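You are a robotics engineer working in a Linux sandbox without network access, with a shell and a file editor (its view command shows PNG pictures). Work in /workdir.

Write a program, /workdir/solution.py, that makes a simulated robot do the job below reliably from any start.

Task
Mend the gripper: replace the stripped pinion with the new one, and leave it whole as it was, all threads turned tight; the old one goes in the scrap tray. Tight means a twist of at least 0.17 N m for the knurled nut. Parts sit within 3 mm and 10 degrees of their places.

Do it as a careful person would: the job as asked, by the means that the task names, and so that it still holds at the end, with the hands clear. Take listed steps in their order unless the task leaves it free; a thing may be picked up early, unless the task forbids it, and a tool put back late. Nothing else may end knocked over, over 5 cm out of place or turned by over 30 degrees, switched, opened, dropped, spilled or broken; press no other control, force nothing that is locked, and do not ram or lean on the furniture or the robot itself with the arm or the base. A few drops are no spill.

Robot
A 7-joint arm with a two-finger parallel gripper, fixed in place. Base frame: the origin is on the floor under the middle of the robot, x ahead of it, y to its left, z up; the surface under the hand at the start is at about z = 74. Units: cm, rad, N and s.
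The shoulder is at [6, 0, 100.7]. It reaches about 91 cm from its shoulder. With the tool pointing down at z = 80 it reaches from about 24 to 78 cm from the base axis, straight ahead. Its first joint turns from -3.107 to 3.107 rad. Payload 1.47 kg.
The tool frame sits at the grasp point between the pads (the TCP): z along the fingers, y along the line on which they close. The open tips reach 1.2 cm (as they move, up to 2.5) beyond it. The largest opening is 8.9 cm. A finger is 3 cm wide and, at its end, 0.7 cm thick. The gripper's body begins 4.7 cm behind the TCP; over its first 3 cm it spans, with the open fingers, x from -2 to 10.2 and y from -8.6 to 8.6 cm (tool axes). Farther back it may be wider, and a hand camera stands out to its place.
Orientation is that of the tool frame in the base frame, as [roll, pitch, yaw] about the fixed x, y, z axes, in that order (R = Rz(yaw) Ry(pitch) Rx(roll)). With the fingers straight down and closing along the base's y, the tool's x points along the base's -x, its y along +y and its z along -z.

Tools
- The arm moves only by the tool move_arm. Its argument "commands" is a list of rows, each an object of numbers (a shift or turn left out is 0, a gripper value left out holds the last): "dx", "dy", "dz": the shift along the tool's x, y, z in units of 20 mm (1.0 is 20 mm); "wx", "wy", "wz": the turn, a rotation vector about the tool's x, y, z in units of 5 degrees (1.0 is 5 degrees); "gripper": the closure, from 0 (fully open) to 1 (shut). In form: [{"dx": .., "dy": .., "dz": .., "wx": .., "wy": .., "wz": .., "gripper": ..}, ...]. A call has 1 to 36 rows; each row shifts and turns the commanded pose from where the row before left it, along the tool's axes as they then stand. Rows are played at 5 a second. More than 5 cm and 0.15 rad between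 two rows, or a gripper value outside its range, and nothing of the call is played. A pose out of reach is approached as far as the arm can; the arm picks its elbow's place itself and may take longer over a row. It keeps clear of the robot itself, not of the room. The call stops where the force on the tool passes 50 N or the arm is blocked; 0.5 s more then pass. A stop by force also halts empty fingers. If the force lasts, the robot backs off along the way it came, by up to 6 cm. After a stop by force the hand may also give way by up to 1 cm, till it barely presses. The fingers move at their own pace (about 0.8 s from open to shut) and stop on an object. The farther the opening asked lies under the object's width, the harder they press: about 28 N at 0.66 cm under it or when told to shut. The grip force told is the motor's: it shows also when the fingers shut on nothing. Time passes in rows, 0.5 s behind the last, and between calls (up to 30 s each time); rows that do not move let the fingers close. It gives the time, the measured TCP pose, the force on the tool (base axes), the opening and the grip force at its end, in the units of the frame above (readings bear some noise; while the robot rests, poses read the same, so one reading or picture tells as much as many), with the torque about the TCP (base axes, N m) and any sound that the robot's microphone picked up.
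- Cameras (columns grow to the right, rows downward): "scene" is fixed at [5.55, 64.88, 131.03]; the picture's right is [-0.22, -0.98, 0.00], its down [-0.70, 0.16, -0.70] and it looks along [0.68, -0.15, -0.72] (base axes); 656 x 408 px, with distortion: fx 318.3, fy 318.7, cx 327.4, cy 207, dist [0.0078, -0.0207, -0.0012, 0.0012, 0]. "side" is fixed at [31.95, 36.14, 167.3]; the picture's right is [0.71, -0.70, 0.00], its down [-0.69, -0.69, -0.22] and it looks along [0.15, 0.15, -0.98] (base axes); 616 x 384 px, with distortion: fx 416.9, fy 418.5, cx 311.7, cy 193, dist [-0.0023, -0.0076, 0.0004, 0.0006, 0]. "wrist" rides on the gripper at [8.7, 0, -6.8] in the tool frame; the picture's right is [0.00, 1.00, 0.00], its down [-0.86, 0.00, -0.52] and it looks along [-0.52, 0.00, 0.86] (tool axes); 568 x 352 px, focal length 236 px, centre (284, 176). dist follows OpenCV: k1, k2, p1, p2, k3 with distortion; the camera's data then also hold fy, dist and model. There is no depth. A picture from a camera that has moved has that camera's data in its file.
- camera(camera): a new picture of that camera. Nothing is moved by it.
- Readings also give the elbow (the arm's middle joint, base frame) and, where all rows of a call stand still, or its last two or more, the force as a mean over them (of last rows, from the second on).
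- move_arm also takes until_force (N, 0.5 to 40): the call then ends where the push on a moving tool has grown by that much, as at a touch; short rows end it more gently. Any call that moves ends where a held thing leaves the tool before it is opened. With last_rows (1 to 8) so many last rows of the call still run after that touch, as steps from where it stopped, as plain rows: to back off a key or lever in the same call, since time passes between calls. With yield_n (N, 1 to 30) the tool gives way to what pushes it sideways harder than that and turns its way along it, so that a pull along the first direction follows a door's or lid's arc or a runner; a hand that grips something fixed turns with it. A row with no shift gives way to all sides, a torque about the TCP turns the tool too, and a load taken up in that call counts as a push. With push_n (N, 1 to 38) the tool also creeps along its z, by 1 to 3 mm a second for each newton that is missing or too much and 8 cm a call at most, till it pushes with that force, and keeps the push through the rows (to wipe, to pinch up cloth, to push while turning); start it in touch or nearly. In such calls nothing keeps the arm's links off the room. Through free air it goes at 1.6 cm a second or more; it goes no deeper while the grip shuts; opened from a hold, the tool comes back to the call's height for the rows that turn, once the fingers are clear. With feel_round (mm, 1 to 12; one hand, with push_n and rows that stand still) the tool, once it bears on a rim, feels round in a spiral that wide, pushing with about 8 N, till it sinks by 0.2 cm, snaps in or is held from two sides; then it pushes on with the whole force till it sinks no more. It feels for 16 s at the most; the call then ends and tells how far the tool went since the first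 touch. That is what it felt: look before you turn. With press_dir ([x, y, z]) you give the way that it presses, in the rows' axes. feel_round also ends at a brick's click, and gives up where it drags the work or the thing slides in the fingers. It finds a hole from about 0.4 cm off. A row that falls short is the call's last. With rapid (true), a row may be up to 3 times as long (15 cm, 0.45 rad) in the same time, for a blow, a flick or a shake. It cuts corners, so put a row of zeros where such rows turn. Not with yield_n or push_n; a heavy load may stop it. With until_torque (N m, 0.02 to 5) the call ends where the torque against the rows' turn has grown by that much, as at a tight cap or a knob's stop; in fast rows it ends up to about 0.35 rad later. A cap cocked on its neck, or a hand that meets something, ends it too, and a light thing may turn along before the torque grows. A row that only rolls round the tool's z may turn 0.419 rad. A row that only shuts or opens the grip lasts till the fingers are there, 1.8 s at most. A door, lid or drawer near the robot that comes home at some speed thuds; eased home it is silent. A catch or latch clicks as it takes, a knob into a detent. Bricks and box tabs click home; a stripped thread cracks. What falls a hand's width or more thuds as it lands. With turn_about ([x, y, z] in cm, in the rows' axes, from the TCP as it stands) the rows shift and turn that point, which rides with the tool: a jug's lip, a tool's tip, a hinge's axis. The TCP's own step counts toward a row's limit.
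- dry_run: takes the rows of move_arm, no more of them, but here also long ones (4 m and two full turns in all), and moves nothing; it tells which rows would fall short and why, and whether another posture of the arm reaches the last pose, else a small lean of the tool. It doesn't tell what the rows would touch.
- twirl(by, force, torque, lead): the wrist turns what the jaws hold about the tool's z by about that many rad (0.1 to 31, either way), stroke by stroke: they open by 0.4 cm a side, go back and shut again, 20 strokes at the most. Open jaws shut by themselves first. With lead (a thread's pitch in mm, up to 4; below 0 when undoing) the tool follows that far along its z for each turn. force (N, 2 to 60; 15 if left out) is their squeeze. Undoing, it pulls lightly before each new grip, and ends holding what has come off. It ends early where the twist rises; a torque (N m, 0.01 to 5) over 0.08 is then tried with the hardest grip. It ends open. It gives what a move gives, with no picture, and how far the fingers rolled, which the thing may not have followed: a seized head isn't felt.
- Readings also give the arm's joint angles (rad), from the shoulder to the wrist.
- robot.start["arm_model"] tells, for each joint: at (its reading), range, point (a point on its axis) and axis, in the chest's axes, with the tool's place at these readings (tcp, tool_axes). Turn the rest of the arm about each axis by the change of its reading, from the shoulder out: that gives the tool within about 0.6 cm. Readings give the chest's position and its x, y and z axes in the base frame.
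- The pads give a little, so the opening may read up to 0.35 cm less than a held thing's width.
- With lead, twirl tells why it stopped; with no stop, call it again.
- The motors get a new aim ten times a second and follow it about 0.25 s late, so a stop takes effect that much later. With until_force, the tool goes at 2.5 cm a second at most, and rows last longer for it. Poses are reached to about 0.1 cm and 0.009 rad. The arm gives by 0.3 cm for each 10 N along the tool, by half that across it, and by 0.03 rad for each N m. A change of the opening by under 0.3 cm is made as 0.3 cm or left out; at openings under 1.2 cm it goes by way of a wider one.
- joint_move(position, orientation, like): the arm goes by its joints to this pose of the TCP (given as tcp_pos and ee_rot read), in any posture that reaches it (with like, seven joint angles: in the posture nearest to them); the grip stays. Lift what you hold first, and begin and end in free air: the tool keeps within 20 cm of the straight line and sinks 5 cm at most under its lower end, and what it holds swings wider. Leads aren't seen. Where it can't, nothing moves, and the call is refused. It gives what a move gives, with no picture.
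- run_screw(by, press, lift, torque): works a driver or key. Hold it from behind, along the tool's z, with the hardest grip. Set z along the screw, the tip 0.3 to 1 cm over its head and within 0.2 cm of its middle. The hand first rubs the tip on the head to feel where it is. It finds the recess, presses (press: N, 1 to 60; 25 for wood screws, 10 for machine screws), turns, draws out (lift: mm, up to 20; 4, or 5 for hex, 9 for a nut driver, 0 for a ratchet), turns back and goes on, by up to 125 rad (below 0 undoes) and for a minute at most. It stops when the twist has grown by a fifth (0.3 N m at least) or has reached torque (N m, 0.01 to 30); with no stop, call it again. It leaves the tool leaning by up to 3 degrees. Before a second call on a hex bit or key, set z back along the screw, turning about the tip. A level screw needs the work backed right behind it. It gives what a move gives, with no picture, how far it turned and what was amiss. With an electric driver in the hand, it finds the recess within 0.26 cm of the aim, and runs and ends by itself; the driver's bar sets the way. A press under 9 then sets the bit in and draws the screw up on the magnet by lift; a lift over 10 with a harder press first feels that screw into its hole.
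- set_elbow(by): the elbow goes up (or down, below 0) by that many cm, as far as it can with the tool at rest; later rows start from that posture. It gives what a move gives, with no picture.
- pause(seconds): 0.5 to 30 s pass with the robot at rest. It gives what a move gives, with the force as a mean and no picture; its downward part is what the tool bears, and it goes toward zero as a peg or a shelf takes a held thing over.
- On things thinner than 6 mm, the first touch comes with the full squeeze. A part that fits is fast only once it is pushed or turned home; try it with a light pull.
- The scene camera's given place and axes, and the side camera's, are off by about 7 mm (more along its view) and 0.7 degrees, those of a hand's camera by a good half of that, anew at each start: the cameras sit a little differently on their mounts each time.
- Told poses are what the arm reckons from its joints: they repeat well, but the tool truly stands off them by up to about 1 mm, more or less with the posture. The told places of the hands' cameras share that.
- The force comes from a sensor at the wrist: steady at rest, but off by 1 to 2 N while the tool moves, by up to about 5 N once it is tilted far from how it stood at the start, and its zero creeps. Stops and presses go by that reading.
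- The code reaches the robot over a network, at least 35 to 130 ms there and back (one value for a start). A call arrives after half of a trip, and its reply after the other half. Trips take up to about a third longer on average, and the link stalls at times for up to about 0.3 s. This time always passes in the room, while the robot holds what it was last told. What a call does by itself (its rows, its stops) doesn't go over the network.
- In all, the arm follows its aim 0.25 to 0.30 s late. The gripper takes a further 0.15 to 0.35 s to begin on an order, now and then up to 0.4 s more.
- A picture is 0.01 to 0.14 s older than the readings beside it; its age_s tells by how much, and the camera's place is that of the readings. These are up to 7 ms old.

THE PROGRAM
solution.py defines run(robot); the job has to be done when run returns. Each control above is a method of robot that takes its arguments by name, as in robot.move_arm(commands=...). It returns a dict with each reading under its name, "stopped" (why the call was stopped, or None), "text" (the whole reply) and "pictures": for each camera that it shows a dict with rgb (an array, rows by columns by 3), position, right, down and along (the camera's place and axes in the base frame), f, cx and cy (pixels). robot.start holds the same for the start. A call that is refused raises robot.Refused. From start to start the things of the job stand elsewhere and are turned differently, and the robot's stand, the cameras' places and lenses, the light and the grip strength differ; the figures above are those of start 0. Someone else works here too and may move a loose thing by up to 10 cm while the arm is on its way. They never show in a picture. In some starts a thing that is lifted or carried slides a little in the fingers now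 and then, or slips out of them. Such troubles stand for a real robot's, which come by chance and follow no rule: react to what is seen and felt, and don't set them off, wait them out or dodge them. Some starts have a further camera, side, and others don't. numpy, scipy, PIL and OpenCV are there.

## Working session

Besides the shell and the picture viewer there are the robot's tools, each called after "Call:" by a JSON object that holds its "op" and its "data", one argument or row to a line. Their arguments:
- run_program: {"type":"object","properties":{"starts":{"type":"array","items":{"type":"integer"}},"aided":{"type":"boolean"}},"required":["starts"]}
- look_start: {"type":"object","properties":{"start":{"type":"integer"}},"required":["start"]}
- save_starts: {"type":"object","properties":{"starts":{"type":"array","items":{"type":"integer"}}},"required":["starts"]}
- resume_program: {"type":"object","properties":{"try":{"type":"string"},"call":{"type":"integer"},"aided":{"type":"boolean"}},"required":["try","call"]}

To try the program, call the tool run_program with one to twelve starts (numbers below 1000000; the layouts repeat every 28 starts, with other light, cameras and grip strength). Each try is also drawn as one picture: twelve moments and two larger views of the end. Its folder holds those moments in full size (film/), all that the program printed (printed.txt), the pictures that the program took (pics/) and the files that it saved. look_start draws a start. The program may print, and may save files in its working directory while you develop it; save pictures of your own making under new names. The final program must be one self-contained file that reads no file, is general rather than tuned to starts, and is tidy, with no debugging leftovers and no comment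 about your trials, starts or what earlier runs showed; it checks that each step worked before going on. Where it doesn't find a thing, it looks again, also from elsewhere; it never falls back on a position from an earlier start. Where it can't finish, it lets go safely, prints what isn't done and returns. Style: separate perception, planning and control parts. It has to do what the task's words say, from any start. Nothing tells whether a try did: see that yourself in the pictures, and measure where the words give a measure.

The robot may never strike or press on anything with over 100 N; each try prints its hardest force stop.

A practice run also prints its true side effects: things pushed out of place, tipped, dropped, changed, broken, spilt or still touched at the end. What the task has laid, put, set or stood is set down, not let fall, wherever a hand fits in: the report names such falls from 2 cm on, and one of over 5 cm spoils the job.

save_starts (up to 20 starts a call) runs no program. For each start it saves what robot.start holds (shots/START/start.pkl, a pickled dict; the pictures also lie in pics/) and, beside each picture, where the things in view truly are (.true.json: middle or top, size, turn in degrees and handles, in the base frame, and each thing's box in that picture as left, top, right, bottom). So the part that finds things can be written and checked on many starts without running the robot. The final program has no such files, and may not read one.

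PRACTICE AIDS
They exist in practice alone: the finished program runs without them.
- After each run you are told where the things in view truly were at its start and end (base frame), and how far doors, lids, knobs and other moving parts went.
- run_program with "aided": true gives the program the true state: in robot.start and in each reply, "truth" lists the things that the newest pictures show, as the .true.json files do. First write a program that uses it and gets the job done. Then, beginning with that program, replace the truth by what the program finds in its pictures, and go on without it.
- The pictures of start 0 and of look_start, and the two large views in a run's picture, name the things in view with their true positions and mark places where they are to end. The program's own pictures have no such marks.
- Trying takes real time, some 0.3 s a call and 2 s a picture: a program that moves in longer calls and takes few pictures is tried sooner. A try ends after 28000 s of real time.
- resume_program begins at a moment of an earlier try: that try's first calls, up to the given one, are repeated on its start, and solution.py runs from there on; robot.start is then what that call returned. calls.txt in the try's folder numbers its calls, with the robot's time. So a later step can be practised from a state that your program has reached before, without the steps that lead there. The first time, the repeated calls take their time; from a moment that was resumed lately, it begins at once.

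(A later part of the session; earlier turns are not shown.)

```bash
cd /workdir; sed -n 520,1040p solution.py
```

```text
def blobs(views, part, foot, half_width, plausible, count):
    """Plausible upright poses, level with a place and round it, where the part's colour fills about its outline."""
    grid = Grid(foot + part.middle, half_width)
    colour, seen = np.array([view.colour_at(part.colour, grid.places) for view in views]).swapaxes(0, 1)
    colour = (colour * seen).sum(0) / np.maximum(seen.sum(0), 1)
    yaws = np.arange(0, np.pi, np.pi / 12) if part.oblong else [0.0]
    scores = []
    for yaw in yaws:
        inside = Grid(ZERO, part.radius + 2).footprint(Pose.level(ZERO, yaw)(part.points) * 0.85)
        outside = cv2.dilate(inside, disc(5)) - cv2.dilate(inside, disc(2))
        scores.append(cv2.filter2D(colour, -1, inside / inside.sum() - 0.7 * outside / outside.sum()))
    score, best = np.max(scores, 0), np.argmax(scores, 0)
    poses = []
    while len(poses) < count and score.max() > 0.33:
        cell = np.unravel_index(score.argmax(), score.shape)
        pose = Pose.level(grid.places[cell] - part.middle, yaws[best[cell]])
        if plausible(pose):
            poses.append(pose)
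        score[apart(grid.places, grid.places[cell]) < part.radius + 1] = 0
    return poses


def find_upright(views, part, foot, half_width, plausible):
    """Poses and overlaps of all that looks like a part standing level with a place, the best first."""
    found = []
    for pose in blobs(views, part, foot, half_width, plausible, count=5 if part.oblong else 10):
        useful = showing(views, part, pose)
        if useful:
            pose, overlap = fit_shape(useful, part, pose, SLIDE_AND_TURN if part.oblong else SLIDE)
            found.append((pose, overlap - (0.1 if len(useful) == 1 < len(views) else 0.0)))
    return sorted((fit for fit in found if fit[1] > 0.45 and plausible(fit[0])), key=lambda fit: -fit[1])


def find_covers(views, near, half_width):
    """Poses and overlaps of all that looks like the cover on its body, which stands on the mat."""
    return find_upright(views, COVER, at(near, TABLE_Z + BODY_TOP), half_width,
                        lambda pose: on_mat(views, pose.p, BODY.radius + 2, TABLE_Z) > 0.25)


def showing(views, part, pose):
    return [view for view in views if ShapeMatch(view, part, pose).overlap(pose) > 0.3]


def find_resting(views, part, guess, floor):
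    """The pose of a part that may lie any way up on a floor, and its overlap, from close views on different sides."""

    def merit(trial):
        gap = trial[0](part.points)[:, 2].min() - floor
        return trial[1] - 0.25 * max(-gap - 0.1, 0) - 0.1 * np.clip(gap - 0.1, 0, 0.5)

    def fit_stance(lean, yaw):
        axes = spin(yaw * UP) @ spin([0, lean, 0])
        start = Pose(guess(part.middle) - axes @ part.middle, axes)
        return fit_shape(views, part, start, SHIFT_AND_TURN, blurs=(4, 1.5))

    pose, overlap = fit_stance(0.0, guess.yaw)
    if part.oblong:
        pose, overlap = fit_shape(views, part, pose, ANY_WAY)
    sharper, agreeing = fit_edges(views, part.edges, pose, ANY_WAY if part.oblong else SHIFT)
    if agreeing > (0.45 if part.oblong else 0.75):
        return sharper, overlap
    trials = [fit_stance(lean, k * np.pi / 4) for lean in part.stances[1:] for k in range(8 if lean < np.pi else 1)]
    trials = sorted([(pose, overlap), *trials], key=merit, reverse=True)
    propped = max((fit_shape(views, part, pose, ANY_WAY) for pose, _ in trials[:4]), key=merit)
    return propped if merit(propped) > merit(trials[0]) + 0.03 else trials[0]


def find_held(view, part, pose):
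    """The pose of a part in the fingers, and whether it sits there as expected."""
    x, y, z = view.hand.axes.T
    if part.oblong:
        found, agreeing = fit_edges([view], part.edges, pose, freedoms([x, 0.1 * y, z], [0.05 * x, 0.2 * y, z]),
                                    reaches=(14, 6, 3, 1.5))
        return found, agreeing > 0.6 and found.lean < 0.05
    found, agreeing = fit_edges([view], part.edges, pose, freedoms([x, 0.1 * y]))
    sound = agreeing > (0.5 if part.period else 0.65) and apart(found.p, pose.p) < 0.25
    if part.period:
        gear, overlap = fit_shape([view], part, best_phase(view, part, found), freedoms([x, 0.1 * y], [z]))
        return gear, sound and overlap > 0.75 and apart(gear.p, found.p) < 0.15
    return found, sound


def find_stud(view, seat):
    """A nut's seat on the cover, centred on the stud; the cover has some play round it."""
    found, agreeing = fit_edges([view], [STUD_TIP], seat, SLIDE, reaches=(4, 2, 1.5))
    return found if agreeing > 0.5 and apart(found.p, seat.p) < 0.2 else seat


@dataclass(eq=False)
class Item:
    """One of the things of the job, and where it was last seen."""
    part: Part
    pose: Pose
    lost: bool = False

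    @property
    def upright(self):
        return self.pose.lean < (1.0 if self.part.oblong else 0.5)

    def seen_at(self, pose):
        """Of the poses that look the same, keep the one that is turned least."""
        if max(self.pose.lean, pose.lean) < 1.0:
            turn = self.pose.yaw - pose.yaw
            pose = pose.turned(turn - wrap(turn, np.pi) if self.part.oblong else turn)
        self.pose, self.lost = pose, False


class Scene:
    """What is known of the things of the job."""

    def __init__(self, table, cover):
        self.table = table
        self.body = Item(BODY, cover)
        self.cover = Item(COVER, cover)
        self.nuts = [Item(NUT, cover @ Pose.level(seat)) for seat in NUT_SEATS]
        self.old_pinion = Item(OLD_PINION, cover @ Pose.level(PINION_SEAT))
        self.new_pinion = Item(NEW_PINION, Pose.level(at(cover.p, table)), lost=True)
        self.tray = Item(TRAY, Pose.level(at(cover.p, table)), lost=True)

    def loose_things(self, but):
        things = [self.cover, *self.nuts, self.old_pinion, self.new_pinion, self.tray]
        return [thing for thing in things if thing is not but and not thing.lost]

    def over(self, thing, place, margin=0.0):
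        """Whether a place is within the outline of the body, the cover or the tray."""
        local = thing.pose.inverse()(place)
        return not thing.lost and np.all(np.abs(local[:2]) < thing.part.points.max(0)[:2] + margin)

    def level_at(self, place):
        """The height of what a thing would rest on."""
        levels = [(self.cover, self.cover.pose.p[2] + 0.4), (self.body, self.body.pose.p[2]),
                  (self.tray, self.table + TRAY_FLOOR)]
        return next((level for thing, level in levels if self.over(thing, place)), self.table)

    def stud_under(self, item):
        """The seat of the stud that an upright nut is on, if it is on one."""
        seats = [seat for seat in self.body.pose(NUT_SEATS) if apart(seat, item.pose.p) < 0.5]
        return seats[0] if seats and item.part is NUT and item.upright else None

    def could_be(self, views, item, pose):
        """Whether a look-alike is among the things of the job, and none of the others."""
        twins = [other for other in self.loose_things(item) if other.part is item.part]
        if any(apart(pose.p, twin.pose.p) < 1.5 for twin in twins):
            return False
        return (self.over(self.body, pose.p, 3.0) or self.over(self.tray, pose.p)
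                or on_mat(views, pose.p, item.part.radius + 2, self.table) > 0.25)

    def screened(self, view, item, place=None):
        """A view without what looks like an item, and without the housing if that stands before a place."""
        body = self.body.pose
        if item.part is NUT:
            top = view.covered([HOUSING * FLAT], body, margin=0)
            view = view.without(view.covered([HOUSING, BASE_PLATE, *JAWS], body) & ~top)
            view = view.without(view.backdrop(NUT.colour))
            for twin in self.loose_things(item):
                if twin.part is NUT:
                    view = view.without(view.covered(NUT.solids, twin.pose))
        if place is not None:
            spot, camera = body.inverse()([place, view.camera.p])
            beyond = np.abs(spot[:2]) - HOUSING.max(0)[:2]
            wall = beyond.argmax()
            if spot[2] < 0 < beyond[wall] and camera[wall] * np.sign(spot[wall]) < HOUSING.max(0)[wall]:
                view = view.without(view.covered([HOUSING], body, margin=0))
        return view

    def guesses(self, views, item):
        """Rough poses at which views from high up may show an item, the likeliest first."""
        views = [self.screened(view, item) for view in views]
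        body, plausible = self.body.pose.p, partial(self.could_be, views, item)
        found = []
        if item is not self.body:
            found += find_upright(views, item.part, at(body, self.table), 50, plausible)
        if item is not self.tray:
            found += find_upright(views, item.part, body, 14 if item.part.oblong else 9, plausible)
        return [pose for pose, _ in sorted(found, key=lambda guess: -guess[1])]

    def track(self, view, item):
        """Bring an item's pose up to date from a close view, or mark it as lost."""
        part = item.part
        view = self.screened(view, item, item.pose(part.middle))
        if not item.upright:
            item.lost = ShapeMatch(view, part, item.pose).lacking(item.pose) > 0.4
            return not item.lost
        ways = SLIDE_AND_TURN if part.oblong else SLIDE

        def fit(guess):
            if part.edges:
                return fit_edges([view], part.edges, guess, ways)
            pose, overlap = fit_shape([view], part, guess, ways)
            return pose, overlap - 0.15

        fits = [fit(item.pose)]
        if fits[0][1] < 0.6:
            nearby = find_upright([view], part, item.pose.p, 14, partial(self.could_be, [view], item))
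            fits += [fit(pose) for pose, _ in nearby]
        pose, quality = max(fits, key=lambda found: found[1])
        item.lost = quality < 0.42
        if not item.lost:
            item.seen_at(pose)
        return not item.lost

    def identify(self, views, item, place):
        """Find out from close views whether an item is near a place, and how it rests there."""
        part, screened = item.part, [self.screened(view, item) for view in views]
        fits = []
        for level in self.table + np.array([0.2, 2.6, 5.0]):
            for guess in blobs(screened, part, at(place, level), 14, partial(self.could_be, views, item), count=3):
                useful = showing([self.screened(view, item, guess(part.middle)) for view in views], part, guess)
                if len(useful) > 1:
                    fits.append((*fit_shape(useful, part, guess, SHIFT_AND_TURN, blurs=(4,)), useful))
        for guess, _, useful in sorted(fits, key=lambda fit: -fit[1] - 0.1 * len(fit[2]))[:2]:
            floor = self.level_at(guess(part.middle))
            if floor == self.body.pose.p[2]:
                floor += PINION_SEAT[2]
            pose, overlap = find_resting(useful, part, guess, floor)
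            highest = self.table + (8.0 if apart(pose.p, self.body.pose.p) < 11 else TRAY.height)
            if overlap > part.likeness and self.table - 1 < pose(part.points)[:, 2].min() < highest:
                item.seen_at(self._settled(part, pose))
                return True
        return False

    def _settled(self, part, pose):
        """A measured pose, corrected by what the part must rest on."""
        level = self.level_at(pose(part.middle))
        if part is NUT and pose.lean < 0.1 and -0.8 < pose.p[2] - level < -0.22:
            pose = pose @ Pose(2 * UP, TURNED_OVER)    # its head is too low: the collar is on top
        gap = pose(part.points)[:, 2].min() - level
        return pose.shifted(-gap * UP) if abs(gap) < 0.27 else pose


# ============================================================== planning
# The hand's swing is its yaw less the direction from the shoulder to the hand.

CARRY = 11.0        # height of the TCP over the table: what it holds clears the studs
OUTLOOK = 31.0      # height for wide views, over the tallest things
HOVER = 2.3         # over a grasp: the finger tips clear the part
MOST_SWING = 2.6
MOST_LEAN = 0.95    # beyond this the wrist would come down on the table
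PITCH = 0.38        # beyond this the camera would come down on the table
SWINGS = (1.6, -1.6, 2.3, -2.3, 0.8, -0.8, 0.0)


class Setback(Exception):
    """A step did not work out."""


class Reach:
    """Which poses the arm can take."""

    HAND_LENGTH, WRIST_OFFSET, ARM_LENGTH = 24.7, 7.6, 63.8

    def __init__(self, shoulder):
        self.shoulder = shoulder

    def azimuth(self, place):
        return np.arctan2(*(place - self.shoulder)[1::-1])

    def swing(self, hand):
        return wrap(hand.yaw - self.azimuth(hand.p))

    def reaches(self, hand):
        up = hand.axes[:, 2]
        wrist = hand.p + self.HAND_LENGTH * up - self.shoulder
        aside = wrist - (wrist @ up) * up
        return np.linalg.norm(wrist - self.WRIST_OFFSET * aside / np.linalg.norm(aside)) <= self.ARM_LENGTH

    def pose(self, place, swing, lean=0.0):
        """The hand at a place, its fingers leaning outward by an angle, or by more if it takes that to get there."""
        azimuth = self.azimuth(place)
        level = spin((azimuth + np.clip(swing, -MOST_SWING, MOST_SWING)) * UP)
        for angle in np.arange(lean, MOST_LEAN + 0.02, 0.02):
            hand = Pose(place, spin(angle * along(azimuth - np.pi / 2)) @ level)
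            if self.reaches(hand):
                break
        return hand


class Planner:
    """Chooses poses for the hand, by a map of how high things stand on the table."""

    TALL = 30.0     # anything unknown
    LOW = 2.0       # unknown things that are narrow, such as hoses
    SLOPE = 2.2     # how steeply unknown things are taken to rise when a part has rolled up to them

    def __init__(self, scene, reach, views):
        self.scene, self.reach = scene, reach
        self.failures = []      # poses of the hand at which something went wrong
        self.grid = Grid(at(scene.body.pose.p, scene.table), 50)
        places = self.grid.places
        mat, seen = np.array([view.colour_at('mat', places) for view in views]).swapaxes(0, 1)
        covered = (seen * mat).max(0) < 0.5
        self.bare = ~covered & ((seen * (1 - mat)).max(0) < 0.5)
        wide = cv2.morphologyEx(np.uint8(covered), cv2.MORPH_OPEN, disc(1.2 / Grid.CELL)) > 0
        self.fixed = np.where(cv2.dilate(np.uint8(wide), disc(2)) & covered, self.TALL, self.LOW * covered)
        table_top = cv2.erode(self.grid.footprint(places[self.bare]), disc(3)) > 0
        self.fixed[~table_top & (apart(places, reach.shoulder) < apart(scene.body.pose.p, reach.shoulder))] = 0.0
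        for thing in (scene.new_pinion, scene.tray, scene.body):
            self.fixed[apart(places, thing.pose.p) < thing.part.radius + 2] = 0.0

    def heights(self, but, sloped=False):
        scene, heights = self.scene, self.fixed.copy()
        if sloped:
            inside = Grid.CELL * cv2.distanceTransform(np.uint8(heights > 0), cv2.DIST_L2, 5)
            heights = np.minimum(heights, self.SLOPE * inside)
        solids = [scene.body.pose(solid) for solid in (HOUSING, BASE_PLATE, *JAWS, *FITTINGS)]
        for thing in scene.loose_things(but):
            solids += [thing.pose(solid) for solid in (TRAY_WALLS if thing is scene.tray else thing.part.solids)]
        for points in solids:
            under = self.grid.footprint(points) > 0
            heights[under] = np.maximum(heights[under], points[:, 2].max() - scene.table)
        return heights

    def _depths(self, points, heights):
        """How far some points lie under the map."""
        columns, rows = np.clip(self.grid.cells(points), 0, len(heights) - 1).T
        return heights[rows, columns] + self.scene.table - points[:, 2]

    def _nearness(self, opening, item):
        """A measure, for poses of the hand, of how close it comes to anything but an item."""
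        heights, outside = self.heights(item), hand_points(opening)
        margins = [(cv2.dilate(heights, disc(margin / Grid.CELL)), weight)
                   for margin, weight in ((0.0, 30), (0.8, 5), (2.0, 1))]
        return lambda hand: sum(weight * np.sum(self._depths(hand(outside), grown) > 0) for grown, weight in margins)

    def clearest(self, hands, opening, item):
        return min(hands, key=self._nearness(opening, item))

    def _failed_at(self, hand, distance):
        return any(apart(hand.p, other.p) < distance and abs(hand.p[2] - other.p[2]) < 3
                   and np.linalg.norm(turn_of(hand.axes.T @ other.axes)) < 0.15 for other in self.failures)

    def hanging(self, place, swing, lean=0.0):
        """A pose of the hand at a place that it can also take at carrying height."""
        return Pose(place, self.reach.pose(at(place, self.scene.table + CARRY), swing, lean).axes)

    def viewpoints(self, item, place):
        """Three poses for close views of a place from different sides."""
        above = at(place, self.scene.table + CARRY + 1)
        return [self.clearest([self.reach.pose(above, swing) for swing in swings], WIDEST, item)
                for swings in ((2.1, 2.5, 1.6), (0.0, 0.7, -0.7, 1.2, -1.2), (-2.1, -2.5, -1.6))]

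    def opening_for(self, item):
        width = item.part.grip_width + 2 * np.sin(item.pose.lean) if item.upright else 2 * item.part.radius
        return min(width + 1.6, WIDEST)

    def grasp(self, item, swing=None):
        """The pose of the hand for taking an item."""
        opening = self.opening_for(item)
        heights, nearness = self.heights(item, sloped=True), self._nearness(opening, item)

        def raised(hand):
            return hand.shifted(max(self._depths(hand(hand_points(opening)), heights).max() + 0.15, 0) * UP)

        for hands in (self._grasps_aslant(item), self._grasps_upright(item, swing)) if item.upright else ():
            hands = [hand for hand in map(raised, hands) if swing is not None or self._bite(item, hand) > -0.1]
            if hands:
                return min(hands, key=nearness)
        options = []
        for hand, drawback in self._grasps_awkward(item):
            hand = raised(hand)
            bite = self._bite(item, hand)
            if bite > -0.3:
                drawback += max(0.4 - bite, 0) + 3 * max(-bite, 0) + nearness(hand) / 1000
                options.append((drawback + self._failed_at(hand, 1.0), hand))
        if not options:
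            raise Setback(f'there is no room for the fingers round the {item.part.name}')
        return min(options, key=lambda option: option[0])[1]

    @staticmethod
    def _bite(item, hand):
        """How far the finger tips would reach past the middle of an item, or past where it is gripped as a rule."""
        part = item.part
        spots = (hand.inverse() @ item.pose)([part.middle, (part.grip_height - 1.85) * UP])
        roll = abs(hand.axes[:, 1] @ (item.pose.axes[:, 2] if item.upright and part.oblong else UP))
        bites = spots[:, 2] + finger_reach(part.grip_width) - 1.2 * roll
        return np.max(bites - 10 * np.maximum(np.abs(spots[:, :2]).max(1) - 1.2, 0))

    def _grasps_aslant(self, item):
        """Grasps square to a cover that leans on something."""
        if item.part.oblong and item.pose.lean > 0.1:
            for quarter in (1, -1, 0, 2):
                hand = item.pose @ Pose.level(item.part.grip_height * UP, quarter * np.pi / 2)
                carried = Pose(at(hand.p, self.scene.table + CARRY), hand.axes)
                if abs(self.reach.swing(hand)) < MOST_SWING and self.reach.reaches(carried):
                    yield hand

    def _grasps_upright(self, item, swing):
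        pinch = item.pose((item.part.grip_height - 1.8) * UP)
        swings = SWINGS
        if swing is not None:
            swings = [swing]
        elif item.part.oblong:
            swing = wrap(item.pose.yaw + np.pi / 2 - self.reach.azimuth(pinch))
            swings = [swing if abs(swing) < MOST_SWING else wrap(swing + np.pi)]
        elif self.hanging(pinch, 0.0).lean > 0.01:
            swings = (MOST_SWING, -MOST_SWING, 0.0)
        for swing in swings:
            hand = self.hanging(pinch, swing)
            yield Pose(hand(1.8 * UP) + 1.5 * np.sin(hand.lean) * UP, hand.axes)

    def _grasps_awkward(self, item):
        """Grasps of a part that lies or is hemmed in, each with a measure of its drawback.

        The best have the part's top toward the hand's x and the hand pitched that way: leaning the hand outward
        then stands the part up. The others just get it out into the open.
        """
        top = item.pose.axes[:, 2]
        lying = abs(top[2]) < 0.97
        first = np.arctan2(top[1], top[0]) if lying else self.scene.body.pose.yaw
        for turn in np.arange(16) * np.pi / 8:
            swing = wrap(first + turn - self.reach.azimuth(item.pose.p))
            righting = not item.upright and (turn == 0 or not lying)
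            askew = 0.8 + 0.3 * abs(np.sin(2 * turn)) if lying and not righting else 0.0
            for pitch in (PITCH, 0.2, 0.0) if righting else (0.0,):
                for offset in (0.5, 0.1, -0.5, 1.1, -1.1):
                    hand = self._astride(item, swing, pitch, offset)
                    if abs(swing) < MOST_SWING and (pitch == 0 or self.reach.reaches(hand.shifted(CARRY * UP))):
                        yield hand, askew + 1.5 * (PITCH - pitch) + 0.25 * (offset - 0.3 * righting) ** 2

    def _astride(self, item, swing, pitch, offset):
        """The fingers on either side of a part, their tips just over what it rests on."""
        hand = self.hanging(item.pose(item.part.middle), swing) @ Pose(ZERO, spin([0, pitch, 0]))
        hand = Pose(hand([offset, 0, 2.0]), hand.axes)
        floor = item.pose(item.part.points)[:, 2].min()
        if item.upright:
            floor = item.pose((item.part.grip_height - NUT.grip_height) * UP)[2]
        return hand.shifted((floor + 0.15 - hand(hand_points(2.0))[:, 2].min()) * UP)

    def setting_down(self, item, grip, place, swing, lean=0.0):
        """The pose of the hand in which it, or the item that it holds, first touches a level place."""
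        hand = self.hanging(place, swing, lean)
        lowest = hand(np.vstack([grip(item.part.points), hand_points(item.part.grip_width)]))[:, 2].min()
        return hand.shifted(place - at((hand @ grip)(item.part.middle), lowest))

    def parking(self, item, grip):
        """The pose of the hand for setting an item down on the bare mat.

        The item is stood up as far as can be; if the grip is wrong for that, it is laid ready for a better one.
        """
        top = np.arctan2(grip.axes[1, 2], grip.axes[0, 2] + 0.01)
        lean, swings, regrasp = min(grip.lean, MOST_LEAN), [-top], 0.0
        if lean < 0.04:
            lean, swings = 0.0, SWINGS
        elif lean > 0.5 and abs(top) > 0.5:
            lean, swings, regrasp = 0.0, [s for s in wrap(np.array(SWINGS) - top) if abs(s) < MOST_SWING], top
        hands = [self.setting_down(item, grip, place, swing, lean)
                 for place in self._free_places(item, lean) for swing in swings]
        nearness = self._nearness(item.part.grip_width + 1.6, item)
        return min(hands, key=lambda h: nearness(h) + nearness(h.turned(regrasp)) + 1e4 * self._failed_at(h, 4.0))

    def _free_places(self, item, lean):
        """Places on the bare mat, the nearest to the body first; a leaning hand needs a wider choice."""
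        places = self.grid.places[::4, ::4].reshape(-1, 3)
        room = cv2.distanceTransform(np.uint8(self.bare & (self.heights(item) == 0)), cv2.DIST_L2, 5)
        lacking = np.maximum(max(item.part.radius + 1, 4.4) - Grid.CELL * room[::4, ::4].ravel(), 0)
        distance = apart(places, self.reach.shoulder)
        in_reach = (distance > 36 + 22 * np.sin(lean)) & (distance < 68 + 6 * np.sin(lean))
        cost = apart(places, self.scene.body.pose.p) + 20 * lacking + 1000 * ~in_reach
        return [places[k] for k in np.argsort(cost)[:int(60 + 150 * lean)] if cost[k] < cost.min() + 12 + 10 * lean]

    def scrapping(self, item, grip):
        """The pose of the hand for setting an item down in the tray."""
        place = self.scene.tray.pose(TRAY_FLOOR * UP)
        if self.hanging(place, 0.0).lean > 0.01:
            place = place - along(self.reach.azimuth(place))
        hands = [self.setting_down(item, grip, place, swing) for swing in (2.3, -2.3, *SWINGS)]
        return self.clearest(hands, item.part.grip_width + 1.6, item)

    def fitting(self, item, grip, seat):
        """The pose of the hand that puts an item on a seat, with the camera square to the body."""
        turn = self.scene.body.pose.yaw + np.pi / 2 - (seat @ grip.inverse()).yaw
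        if item.part.period:
            turn -= wrap(turn, item.part.period)
        return seat.turned(turn) @ grip.inverse()


# =============================================================== control

def row(shift=ZERO, turn=ZERO):
    """A row for move_arm from a shift and a turn along the hand's axes."""
    values = [*TURNED_OVER @ shift / 2, *np.degrees(TURNED_OVER @ turn) / 5]
    return dict(zip(('dx', 'dy', 'dz', 'wx', 'wy', 'wz'), map(float, values)))


def closure(opening):
    return {'gripper': float(np.clip(1 - opening / WIDEST, 0, 1))}


def rolling(angle, step=0.4):
    count = int(np.ceil(abs(angle) / step - 1e-9))
    return [row(turn=angle / count * UP) for _ in range(count)]


class Arm:
    """The robot's arm, hand and wrist camera."""

    def __init__(self, robot):
        self.robot = robot
        self.reach = Reach(np.add(robot.start['chest position'], robot.start['arm_model']['point'][0]))
        self._note(robot.start)
        self.mount = self.pose.inverse() @ told_camera(robot.start['pictures']['wrist'])

    def _note(self, reply):
        axes = Rotation.from_euler('xyz', reply['ee_rot']).as_matrix()
        self.pose = Pose(np.array(reply['tcp_pos'], float), axes @ TURNED_OVER)
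        self.opening = reply['gripper_width']
        last_joint = reply['joint angles'][6]
        self.swing = wrap(self.reach.swing(self.pose) + last_joint) - last_joint
        return reply['stopped']

    def _call(self, control, **arguments):
        """Returns why the call was stopped, if it was."""
        try:
            return self._note(control(**arguments))
        except self.robot.Refused as refusal:
            raise Setback(f'the robot refused: {refusal}') from refusal

    def _play(self, rows, **options):
        for first in range(0, len(rows), 36):
            stopped = self._call(self.robot.move_arm, commands=rows[first:first + 36], **options)
            if stopped:
```

```bash
cd /workdir; sed -n 1040,1561p solution.py
```

```text
            if stopped:
                return stopped
        return None

    def _insist(self, rows, **options):
        stopped = self._play(rows, **options)
        if stopped:
            raise Setback(stopped)

    def look(self):
        return View(self.robot.camera(camera='wrist')['pictures']['wrist'], self.pose, self.mount, self.opening)

    def grip(self, opening):
        self._play([closure(opening)])

    def go(self, target, opening=None, guard=None):
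        """Move in a straight line; with a guard, slowly and only until that force is met."""
        start = self.pose
        first = self.reach.azimuth(start.p) + self.swing
        turn = self.reach.azimuth(target.p) + self.reach.swing(target) - first
        shift, tilt = target.p - start.p, target.tilt - start.tilt
        count = int(max(np.linalg.norm(shift) / (0.5 if guard else 3), (abs(turn) + np.linalg.norm(tilt)) / 0.14)) + 1
        way = [Pose(start.p + t * shift, spin(start.tilt + t * tilt) @ spin((first + t * turn) * UP))
               for t in np.linspace(0, 1, count + 1)]
        steps = [a.inverse() @ b for a, b in zip(way, way[1:])]
        rows = [row(step.p, turn_of(step.axes)) for step in steps] + [row()]
        if opening is not None:
            rows[0].update(closure(opening))
        self._insist(rows, **({'until_force': guard} if guard else {}))
        if np.linalg.norm(self.pose.p - target.p) > 1.5:
            raise Setback('the arm fell short')

    def settle(self, target):
        """Take out the last small errors in yaw and at the foot of a held part, always arriving from above."""
        foot = -3 * UP
        for _ in range(6):
            shift = self.pose.axes.T @ (FLAT * (target(foot) - self.pose(foot)))
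            turn = np.clip(wrap(target.yaw - self.pose.yaw), -0.1, 0.1)
            if np.linalg.norm(shift) < 0.03 and abs(turn) < 0.006:
                return
            self._insist([row(shift + 0.4 * UP, turn * UP), row(-0.4 * UP), row(), row()])

    def probe(self, rise, force):
        """Creep up or down; tell whether something stopped the hand."""
        count = int(abs(rise) / 0.2) + 1
        return bool(self._play([row(self.pose.axes.T @ UP * rise / count)] * count, until_force=force))

    def feel_for_hole(self):
        self._play([row()] * 10, push_n=6, feel_round=3)

    def rock(self, angle):
        """Turn to and fro under a light push."""
        self._play(rolling(angle, 0.03) + rolling(-2 * angle, 0.03) + rolling(angle, 0.03), push_n=4)

    def twist(self, angle, torque=None):
        """Shut the fingers and turn, gently at first; tell whether a torque stopped the turn."""
        start = np.copysign(0.4, angle)
        rows = [closure(0)] + rolling(start, 0.1) + rolling(angle - start)
        return bool(self._play(rows, **({'until_torque': torque} if torque else {})))

    def wind_back(self, angle, opening, rise):
        self._insist([closure(opening)] + rolling(angle) + [row(rise * UP)])

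    def comes_free(self):
        """Pull lightly on what the fingers hold; go back if it is fast."""
        height = self.pose.p[2]
        if not self.probe(0.5, 4):
            return True
        self._insist([row((height - self.pose.p[2]) * UP), row()])
        return False

    def twirl_tight(self, torque):
        """Run a thread home; tell whether the twist reached a torque."""
        for _ in range(4):
            stopped = self._call(self.robot.twirl, by=20, force=20, lead=10 * THREAD_PITCH, torque=torque)
            if stopped:
                return 'torque asked' in stopped
        return False


# =============================================================== the job

ATTEMPTS = 5
STROKE = 4.0        # one turn of the wrist on a nut
STROKE_RISE = STROKE / (2 * np.pi) * THREAD_PITCH
TIGHT = 0.25        # N m; a margin over the 0.17 asked for


class Hopeless(Exception):
    """The job cannot be finished."""


def rise_to(arm, height, opening=None):
    if arm.pose.p[2] < height - 0.5 or opening is not None:
        place = at(arm.pose.p, max(height, arm.pose.p[2]))
        straight_up = Pose(place, arm.pose.axes)
        arm.go(straight_up if arm.reach.reaches(straight_up) else arm.reach.pose(place, arm.swing), opening)


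def look_round(arm, place, table):
    """Three wide views of a place, each from another side."""
    rise_to(arm, table + OUTLOOK)
    shoulder = arm.reach.shoulder
    distance = np.clip(apart(place, shoulder) - 6, 36, 62)
    above = at(shoulder + distance * along(arm.reach.azimuth(place)), table + OUTLOOK)
    views = []
    for swing in np.copysign(2.0, arm.swing) * np.array([1, 0, -1]):
        arm.go(arm.reach.pose(above, swing))
        views.append(arm.look())
    return views


class Survey:
    """Finds the gripper, and measures the wrist camera's mount and the table's height on it."""

    def __init__(self, arm):
        self.arm = arm

    def carry_out(self):
        """Returns the scene and the wide views of it."""
        for guess in self._guesses():
            views = look_round(self.arm, guess, TABLE_Z)
            for cover, overlap in find_covers(views, guess, 12)[:1]:
                mount, cover, agreeing = calibrate(views, self.arm.mount, cover)
                if overlap > 0.55 and agreeing > 0.6:
                    self.arm.mount = mount
                    return self._measure(views, cover), views
        raise Hopeless('the gripper was not found')

    def _guesses(self):
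        """Where the cover may be: by the first pictures, then by a sweep of the wrist camera."""
        arm, shoulder = self.arm, self.arm.reach.shoulder
        views = [View(picture, arm.pose, arm.mount, arm.opening) if name == 'wrist' else View(picture)
                 for name, picture in arm.robot.start['pictures'].items()]
        ahead = arm.reach.azimuth(arm.pose.p)
        yield from self._covers_in(views)
        for azimuth in ahead + np.array([0.0, 0.6, -0.6]):
            yield from self._covers_in(look_round(arm, shoulder + 55 * along(azimuth), TABLE_Z))

    def _covers_in(self, views):
        shoulder = self.arm.reach.shoulder
        found = sorted((f for view in views for f in find_covers([view], shoulder, 85)), key=lambda f: -f[1])
        return [pose.p for pose, _ in found if 30 < apart(pose.p, shoulder) < 80][:3]

    def _measure(self, wide_views, cover):
        arm = self.arm
        views, side = list(wide_views), np.sign(arm.swing)
        for swing, height in ((2, 18), (0, 18), (-2, 18), (-2, CARRY), (-0.7, CARRY), (0.7, CARRY), (2, CARRY)):
            arm.go(arm.reach.pose(at(cover.p, TABLE_Z + height), side * swing))
            views.append(arm.look())
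        mount, cover, agreeing = calibrate(views, arm.mount, cover)
        if agreeing < 0.6:
            raise Hopeless('the cover could not be measured')
        if abs(wrap(cover.yaw + np.pi / 2 - arm.reach.azimuth(cover.p))) > np.pi / 2:
            cover = cover.turned(np.pi)
        error = (self._touch(cover) - cover(PINION_SEAT)[2] - OLD_PINION.height) * UP
        arm.mount = mount.shifted(error)
        for view in wide_views:
            view.camera = view.hand @ arm.mount
        return Scene(TABLE_Z + error[2], cover.shifted(error))

    def _touch(self, cover):
        """The height of the hub that stands out of the cover."""
        arm = self.arm
        arm.grip(0)
        arm.go(Pose(at(cover.p, TABLE_Z + CARRY - 1), cover.turned(np.pi / 2).axes), guard=6)
        if not arm.probe(-3, 3):
            raise Hopeless('the gripper was not felt where it was seen')
        height = arm.pose.p[2] - finger_reach(0.0)
        rise_to(arm, TABLE_Z + CARRY)
        return height


class Handler:
    """Finds, takes, carries and sets down the loose parts."""

    def __init__(self, arm, scene, views):
        self.arm, self.scene = arm, scene
        self.held = self.grip = self.held_width = None
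        for item in (scene.tray, scene.new_pinion):
            for pose in scene.guesses(views, item)[:1]:
                item.seen_at(pose)
        self.planner = Planner(scene, arm.reach, views)

    # ---- getting about

    def travel(self, target, opening=None):
        """Go over a pose at carrying height; wide turns are made over the body, where there is room."""
        arm, body = self.arm, self.scene.body.pose.p
        height = max(target.p[2], self.scene.table + CARRY)
        rise_to(arm, self.scene.table + CARRY)
        swing = arm.reach.swing(target)
        if abs(swing - arm.swing) > 0.6 or arm.pose.p[2] > height + 5:
            if apart(arm.pose.p, body) > 7:
                arm.go(arm.reach.pose(at(body, arm.pose.p[2]), arm.swing))
            if apart(target.p, body) > 7:
                arm.go(arm.reach.pose(at(body, height), swing))
        arm.go(Pose(at(target.p, height), target.axes), opening)
        self.check_held()

    def look(self):
        view = self.arm.look()
        return self.past_held(view) if self.held else view

    def past_held(self, view):
        return view.without(view.covered(self.held.part.solids, view.hand @ self.grip))

    def stays(self, item, tolerance):
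        """Look whether an item is still where it was."""
        before = item.pose.p
        return self.scene.track(self.look(), item) and apart(item.pose.p, before) < tolerance

    def search(self, item):
        """Look for a lost item: close to where it was last, then from high up round the body and beside it."""
        arm, scene = self.arm, self.scene
        print(f'Looking for the {item.part.name}.')
        rise_to(arm, scene.table + CARRY)
        if not self.held:
            arm.grip(WIDEST)
        if item.part.stances and self._inspect(item, item.pose.p):
            return
        body = scene.body.pose.p
        aside = 22 * along(arm.reach.azimuth(body) + np.pi / 2)
        for place in (item.pose.p, body, body + aside, body - aside):
            self.travel(arm.reach.pose(body, arm.swing))
            for guess in scene.guesses(look_round(arm, place, scene.table), item)[:3]:
                if not item.part.stances:
                    item.seen_at(guess)
                if not item.part.stances or self._inspect(item, guess.p):
                    return
        raise Hopeless(f'the {item.part.name} was not found')

    def _inspect(self, item, place):
        """Look closely round a place; if the item is off to one side, look at it again there."""
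        if not self.scene.identify(self._views_of(item, place), item, place):
            return False
        if apart(item.pose.p, place) > 5:
            self.scene.identify(self._views_of(item, item.pose.p), item, item.pose.p)
        return True

    def _views_of(self, item, place):
        views = []
        for hand in self.planner.viewpoints(item, place)[::1 if self.arm.swing > 0 else -1]:
            self.travel(hand)
            views.append(self.look())
        return views

    def home_in(self, item, plan, hover, tolerance):
        """Bring the hand just over the pose that a plan gives for an item, following the item if it is moved."""
        for _ in range(ATTEMPTS):
            if item.lost:
                self.search(item)
            relative = item.pose.inverse() @ plan()
            self.travel(item.pose @ relative, None if self.held else self.planner.opening_for(item))
            if self.stays(item, 1.0):
                self.arm.go((item.pose @ relative).shifted(hover * UP), guard=8)
                if self.stays(item, tolerance):
                    return item.pose @ relative
        raise Setback(f'the {item.part.name} could not be followed')

    # ---- taking and leaving

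    def reach_round(self, item, swing=None):
        """Put the open fingers round an item."""
        for _ in range(ATTEMPTS):
            hand = self.home_in(item, lambda: self.planner.grasp(item, swing), HOVER, 0.3)
            self.arm.settle(hand.shifted(HOVER * UP))
            if item.pose.lean > 0.1:
                if self.arm.probe(hand.p[2] - self.arm.pose.p[2], 3):
                    self.arm.probe(0.2, 6)
                return
            self.arm.go(hand, guard=6)
            if self.stays(item, 0.3):
                return
        raise Setback(f'the {item.part.name} did not stay between the fingers')

    def pick(self, item):
        arm = self.arm
        self.reach_round(item)
        grip = arm.pose.inverse() @ item.pose
        arm.grip(0)
        if arm.opening < 1.0 or item.upright and abs(arm.opening - item.part.grip_width) > 0.4:
            item.lost = True
            raise Setback(f'the fingers missed the {item.part.name}')
        self.hold(item, grip.shifted([0, -grip(item.part.middle)[1], 0]))
        if arm.probe(2.5, 8):
            self.check_held()
            self.let_go()
            item.lost = True
            raise Setback(f'the {item.part.name} is caught on something')

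    def hold(self, item, grip):
        self.held, self.grip, self.held_width = item, grip, self.arm.opening

    @property
    def holds_square(self):
        """Whether the held item sits in the fingers as it must for fitting; the cover goes back the same way round."""
        askew = abs(wrap(self.grip.yaw + np.pi / 2)) if self.held.part.oblong else 0.0
        return self.grip.lean < 0.04 and askew < 0.1

    def check_held(self):
        item = self.held
        if item:
            item.pose = self.arm.pose @ self.grip
            if abs(self.arm.opening - self.held_width) > 0.6:
                self.held, item.lost = None, True
                raise Setback(f'the {item.part.name} slipped out of the fingers')

    def check_grip(self, view):
        """Measure how the held item sits in the fingers."""
        pose, sound = find_held(view, self.held.part, view.hand @ self.grip)
        if not sound:
            raise Setback(f'the {self.held.part.name} has shifted in the fingers')
        self.grip = view.hand.inverse() @ pose

    def let_go(self):
        self.arm.grip(self.held_width + 1.6)
        self.held = None

    def set_down(self, hand, level):
        """Lower the held item until it touches, let go, and see where it stands."""
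        arm, item = self.arm, self.held
        arm.go(hand.shifted(2 * UP), guard=6)
        touched = arm.probe(-3, 3)
        self.check_held()
        if not touched:
            raise Setback(f'nothing was felt under the {item.part.name}')
        self.let_go()
        tumbles = item.pose.lean > 0.1
        item.pose = Pose.level(at(item.pose.p, level), item.pose.yaw)
        arm.go(arm.pose.shifted(4 * UP), guard=8)
        if tumbles or not self.stays(item, 1.0):
            self.search(item)

    def park(self, item):
        """Set the held item down on the mat."""
        hand = self.planner.parking(item, self.grip)
        self.travel(hand)
        self.set_down(hand, self.scene.table)

    def recover(self):
        """After a setback, get the hand out of the way with whatever it still holds."""
        self.planner.failures.append(self.arm.pose)
        try:
            self.check_held()
        except Setback as setback:
            print(f'Also, {setback}.')
        if not self.held:
            self.arm.grip(min(max(self.arm.opening + 1.6, 3.2), WIDEST))
        rise_to(self.arm, self.scene.table + CARRY)


class Repair:
    """The steps of the repair."""

    def __init__(self, arm):
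        scene, views = Survey(arm).carry_out()
        self.arm, self.scene = arm, scene
        self.handler = Handler(arm, scene, views)
        self.planner = self.handler.planner

    def steps(self):
        scene, park = self.scene, self.handler.park
        return [('take off the first nut', scene.nuts[0], park),
                ('take off the second nut', scene.nuts[1], park),
                ('take off the cover', scene.cover, park),
                ('put the stripped pinion in the scrap tray', scene.old_pinion, self.scrap),
                ('fit the new pinion', scene.new_pinion, self.fit_pinion),
                ('put the cover back', scene.cover, self.fit_cover),
                ('screw the first nut tight', scene.nuts[0], self.fit_nut),
                ('screw the second nut tight', scene.nuts[1], self.fit_nut)]

    def move(self, item, put):
        """Take an item and put it somewhere; after a setback, start again with a fresh grip."""
        for _ in range(ATTEMPTS):
            try:
                if self.handler.held:
                    self.handler.park(item)
                    item.lost = True
                self.take(item, square=put not in (self.handler.park, self.scrap))
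                return put(item)
            except Setback as setback:
                print(f'Trying again: {setback}.')
                self.handler.recover()
        raise Hopeless(f'too many setbacks with the {item.part.name}')

    def take(self, item, square):
        """Get an item into the hand; if it must sit square there, one that lies or is far off is first stood up."""
        handler = self.handler
        for _ in range(ATTEMPTS):
            if item.lost:
                handler.search(item)
            if self.scene.stud_under(item) is None:
                handler.pick(item)
            else:
                self.unscrew(item)
            if handler.holds_square or not square:
                return
            handler.park(item)
        raise Setback(f'the {item.part.name} would not stand up')

    def unscrew(self, nut):
        arm = self.arm
        left = self.scene.stud_under(nut)[2] + THREAD_LENGTH - nut.pose.p[2]
        self.handler.reach_round(nut, swing=-STROKE / 2)
        for _ in range(16):
            if arm.twist(STROKE) or abs(arm.opening - NUT.grip_width) > 0.4:
                break
            left -= STROKE_RISE
            if left < 0 and arm.comes_free():
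                return self.handler.hold(nut, Pose.level(-NUT.grip_height * UP))
            arm.wind_back(-STROKE, NUT.grip_width + 1, STROKE_RISE if left > 0 else 0.0)
        nut.lost = True
        raise Setback('the nut did not come off')

    def scrap(self, pinion):
        handler, scene = self.handler, self.scene
        hand = handler.home_in(scene.tray, lambda: self.planner.scrapping(pinion, handler.grip), TRAY.height, 1.0)
        handler.set_down(hand, scene.table + TRAY_FLOOR)
        if not scene.track(handler.look(), scene.tray):
            handler.search(scene.tray)
        if not scene.over(scene.tray, pinion.pose(pinion.part.middle), -1.0):
            raise Setback('the stripped pinion is not in the tray')

    def fit_pinion(self, pinion):
        self.fit(pinion, self.scene.body, PINION_SEAT, depth=1.7)

    def fit_cover(self, cover):
        self.fit(cover, self.scene.body, ZERO, depth=1.9)

    def fit_nut(self, nut):
        seat = NUT_SEATS[self.scene.nuts.index(nut)]
        self.fit(nut, self.scene.cover, seat + THREAD_LENGTH * UP, depth=STUD_LENGTH - THREAD_LENGTH)
        self.tighten(nut)
        self.confirm(nut, self.scene.cover, seat, tolerance=0.2)

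    def fit(self, item, base, seat, depth):
        """Lower the held item to a seat on the body or the cover; it slides on over a depth."""
        arm, handler = self.arm, self.handler
        target = self.aim(item, base, seat)
        hand = self.planner.fitting(item, handler.grip, target)
        arm.go(hand.shifted((depth + 0.6) * UP), guard=6)
        arm.settle(hand.shifted((depth + 0.6) * UP))
        arm.probe(-(depth + 1.1), 4)
        for remedy in (arm.feel_for_hole, lambda: arm.rock(0.2), None):
            handler.check_held()
            if item.pose.p[2] < target.p[2] + 0.3:
                break
            if not remedy:
                raise Setback(f'the {item.part.name} did not go in')
            remedy()
        handler.let_go()
        self.confirm(item, base, seat, tolerance=0.25)

    def aim(self, item, base, seat):
        """Carry the held item over a seat, and measure both."""
        handler = self.handler
        for _ in range(ATTEMPTS):
            if base.lost:
                handler.search(base)
            before = base.pose.p
            handler.travel(self.planner.fitting(item, handler.grip, base.pose @ Pose.level(seat)))
            view = self.arm.look()
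            handler.check_grip(view)
            view = handler.past_held(view)
            if self.scene.track(view, base) and apart(base.pose.p, before) < 1.0:
                self.scene.body.pose = base.pose
                target = base.pose @ Pose.level(seat)
                return find_stud(view, target) if item.part is NUT else target
        raise Setback(f'the {base.part.name} could not be followed')

    def confirm(self, item, base, seat, tolerance):
        """Look from above whether an item sits on its seat; seen aslant, one that is too high seems aside."""
        handler, scene = self.handler, self.scene
        handler.travel(Pose(base.pose(seat), base.pose.turned(np.pi / 2).axes))
        view = handler.look()
        if item is not scene.cover:
            scene.track(view, base)
        item.pose = base.pose @ Pose.level(seat)
        if not scene.track(view, item) or apart(item.pose.p, base.pose(seat)) > tolerance + (item is scene.cover):
            item.lost = True
            raise Setback(f'the {item.part.name} does not sit on its seat')

    def tighten(self, nut):
        arm = self.arm
        self.handler.reach_round(nut, swing=STROKE / 2)
        for _ in range(int(THREAD_LENGTH / STROKE_RISE) - 1):
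            if arm.twist(-STROKE, torque=0.08):
                break
            arm.wind_back(STROKE, NUT.grip_width + 1, -STROKE_RISE)
        if not arm.twirl_tight(TIGHT):
            nut.lost = True
            raise Setback('the nut did not come tight')

    def withdraw(self):
        """Set down what is still held, and take the hand away."""
        handler = self.handler
        handler.recover()
        if handler.held:
            handler.park(handler.held)
        handler.travel(self.arm.reach.pose(self.scene.body.pose.p, self.arm.swing))
        rise_to(self.arm, self.scene.table + 22, WIDEST)


def run(robot):
    arm = Arm(robot)
    try:
        repair = Repair(arm)
    except (Hopeless, Setback) as trouble:
        print(f'Nothing is done: {trouble}.')
        return
    steps = repair.steps()
    try:
        while steps:
            repair.move(*steps[0][1:])
            print(f'Done: {steps.pop(0)[0]}.')
    except (Hopeless, Setback) as trouble:
        print(f'Giving up: {trouble}. Not done: {"; ".join(step[0] for step in steps)}.')
    try:
        repair.withdraw()
    except (Hopeless, Setback) as trouble:
        print(f'The hand could not be taken clear: {trouble}.')
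```

```bash
cd /workdir; cat runs/029_start1139/calls.txt | cut -c1-260; ls runs/029_start1139 runs/029_start1139/pics | head -60; cat dev/tail.py
```

```text
1 8.3 s move_arm
2 10.8 s move_arm
3 14.2 s move_arm
4 14.3 s camera
5 18.2 s move_arm
6 18.3 s camera
7 22.1 s move_arm
8 22.2 s camera
9 24.2 s move_arm
10 24.3 s camera
11 28.2 s move_arm
12 28.2 s camera
13 32.1 s move_arm
14 32.2 s camera
15 33.7 s move_arm
16 33.8 s camera
17 36.7 s move_arm
18 36.8 s camera
19 39.8 s move_arm
20 39.9 s camera
21 42.8 s move_arm
22 42.9 s camera
23 45.1 s move_arm
24 50.0 s move_arm
25 52.6 s move_arm
26 53.6 s move_arm
27 56.6 s move_arm
28 58.0 s move_arm
29 59.7 s move_arm
30 61.0 s move_arm
31 62.6 s move_arm
32 63.8 s move_arm
33 65.5 s move_arm
34 65.6 s camera
35 66.5 s move_arm
36 67.9 s move_arm
37 69.3 s move_arm
38 69.5 s camera
39 70.3 s move_arm
40 71.6 s move_arm
41 73.1 s move_arm
42 74.3 s move_arm
43 75.9 s move_arm
runs/029_start1139:
calls.txt
film
film.png
pics
printed.txt
solution.py

runs/029_start1139/pics:
000_scene.json
000_scene.png
000_side.json
000_side.png
000_wrist.json
000_wrist.png
006_wrist.json
006_wrist.png
008_wrist.json
008_wrist.png
011_wrist.json
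011_wrist.png
013_wrist.json
013_wrist.png
016_wrist.json
016_wrist.png
018_wrist.json
018_wrist.png
021_wrist.json
021_wrist.png
023_wrist.json
023_wrist.png
026_wrist.json
026_wrist.png
028_wrist.json
028_wrist.png
044_wrist.json
044_wrist.png
049_wrist.json
049_wrist.png


# ---- development only
import pickle, traceback, time, builtins
np.set_printoptions(precision=2, suppress=True, linewidth=250)
_LOG = []; _P = [None]
def _log(*a): _LOG.append(f'[{len(_P[0].calls)} {_P[0].clock:.0f}] ' + ' '.join(str(x) for x in a))
def print(*a):
    _log('PRINT', *a)
    if not str(a[0]).startswith('Done') or 'screw the second' in a[0]: builtins.print(f'[{len(_P[0].calls)}]', *a)
def _ps(p): return f'{p.p} yaw {np.degrees(p.yaw):.1f} lean {np.degrees(p.lean):.1f}'
_NAMES = {'new pinion': 'pinion', 'cover': 'gripper cover'}
def _tru(part, pose):
    L = [t for t in _P[0].truth or [] if t['name'] == _NAMES.get(part.name, part.name) and 'centre' in t]
    if not L or part is BODY: return ''
    c = pose(part.height / 2 * UP); t = min(L, key=lambda t: np.linalg.norm(t['centre'] - c))
    return f"| true-est {t['centre'] - c} yaw {t['yaw']} tilt {t['tilt']}"
class _Proxy:
    def __init__(s, robot): s._r = robot; s.start = robot.start; s.Refused = robot.Refused; s.calls = []; s.clock = 0; s.truth = None
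    def __getattr__(s, name):
        def call(**kw):
            r = getattr(s._r, name)(**kw); s.calls.append((name, kw, r)); s.clock = r.get('clock', s.clock); s.truth = r.get('truth', s.truth)
            if name != 'camera':
                o = {k: v for k, v in kw.items() if k != 'commands'}
                _log('   ', name, len(kw.get('commands', [])), o or '', r['tcp_pos'], 'q7', r['joint angles'][6], 'F', r['contact_force'], 'T', r['torque'][2], 'w', r['gripper_width'], r.get('fingers rolled', ''), (r['stopped'] or '')[:60], 'SHORT' if 'short' in r['text'] else '', [l for l in r['text'].split('\n') if 'sound' in l or 'hear' in l] or '')
            return r
        return call
def _hook(owner, name, say):
    f = getattr(owner, name) if owner else globals()[name]
    def g(*a, **k):
        r = f(*a, **k); say(r, *a, **k); return r
    setattr(owner, name, g) if owner else globals().__setitem__(name, g)
_Q = []
_hook(None, 'fit_edges', lambda r, *a, **k: _Q.append(f'e{r[1]:.2f}'))
_hook(None, 'fit_shape', lambda r, *a, **k: _Q.append(f's{r[1]:.2f}'))
def _q(): s = ' '.join(_Q[-14:]); _Q.clear(); return s
_hook(Scene, 'track', lambda r, s, v, it: _log('track', it.part.name, r, _ps(it.pose), _q(), _tru(it.part, it.pose)))
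_hook(Scene, 'identify', lambda r, s, v, it, g: _log('identify', it.part.name, r, 'place', g, _ps(it.pose), _q(), _tru(it.part, it.pose)))
_hook(Scene, 'guesses', lambda r, s, v, it: _log('guesses', it.part.name, [g.p for g in r], _q(), _tru(it.part, r[0] if r else it.pose)))
_hook(None, 'find_held', lambda r, v, part, p: _log('held', part.name, r[1], 'd', v.hand.axes.T @ (r[0].p - p.p), _ps(r[0]), _q(), _tru(part, r[0])))
_hook(None, 'calibrate', lambda r, *a: _log('calibrate', r[0].p, _ps(r[1]), round(r[2], 2)))
_hook(Survey, '_touch', lambda r, *a: _log('touch', r))
_hook(Arm, 'feel_for_hole', lambda r, *a: print('felt'))
_hook(Arm, 'rock', lambda r, *a: print('rocked'))
def _settled(r, a, t):
    _log('settled', 'tip err (hand axes)', np.round(a.pose.axes.T @ (t(-3 * UP) - a.pose(-3 * UP)), 3).tolist(), 'target foot', np.round(t(-3 * UP), 3).tolist(), 'yaw', round(float(t.yaw), 4))
_hook(Arm, 'settle', _settled)
_hook(Handler, 'let_go', lambda r, h: None)
_let_go = Handler.let_go
def _lg(h):
    _log('letgo', h.held.part.name, 'foot', np.round(h.arm.pose(-3 * UP), 3).tolist(), 'yaw', round(float(h.arm.pose.yaw), 4)); _let_go(h)
Handler.let_go = _lg
_IDS = []
_ident = Scene.identify
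def _id(s, views, item, place):
    cams = [(i, c[2]) for i, c in enumerate(_P[0].calls) if c[0] == 'camera'][-len(views):]
    names = {n: getattr(s, n) for n in ('body', 'cover', 'old_pinion', 'new_pinion', 'tray')} | {'n0': s.nuts[0], 'n1': s.nuts[1]}
    m = views[0].hand.inverse() @ views[0].camera
    _IDS.append(dict(call=len(_P[0].calls), shots=[(r['pictures']['wrist'], v.hand.p, v.hand.axes, _P[0].calls[i - 1][2]['gripper_width']) for (i, r), v in zip(cams, views)], mount=(m.p, m.axes), table=s.table,
                     things={n: (t.pose.p, t.pose.axes, t.lost) for n, t in names.items()}, item=[n for n, t in names.items() if t is item][0], place=place,
                     truth=[t for i, r in cams for t in r.get('truth', []) if t['name'] == _NAMES.get(item.part.name, item.part.name)]))
    return _ident(s, views, item, place)
Scene.identify = _id
_run = run
def run(robot):
    p = _P[0] = _Proxy(robot)
    try: _run(p)
    except Exception: print(traceback.format_exc()[-900:])
    finally:
        pickle.dump((p.start, p.calls), open('rec.pkl', 'wb')); pickle.dump(_IDS, open('ids.pkl', 'wb')); open('log.txt', 'w').write('\n'.join(_LOG) + '\n')
```

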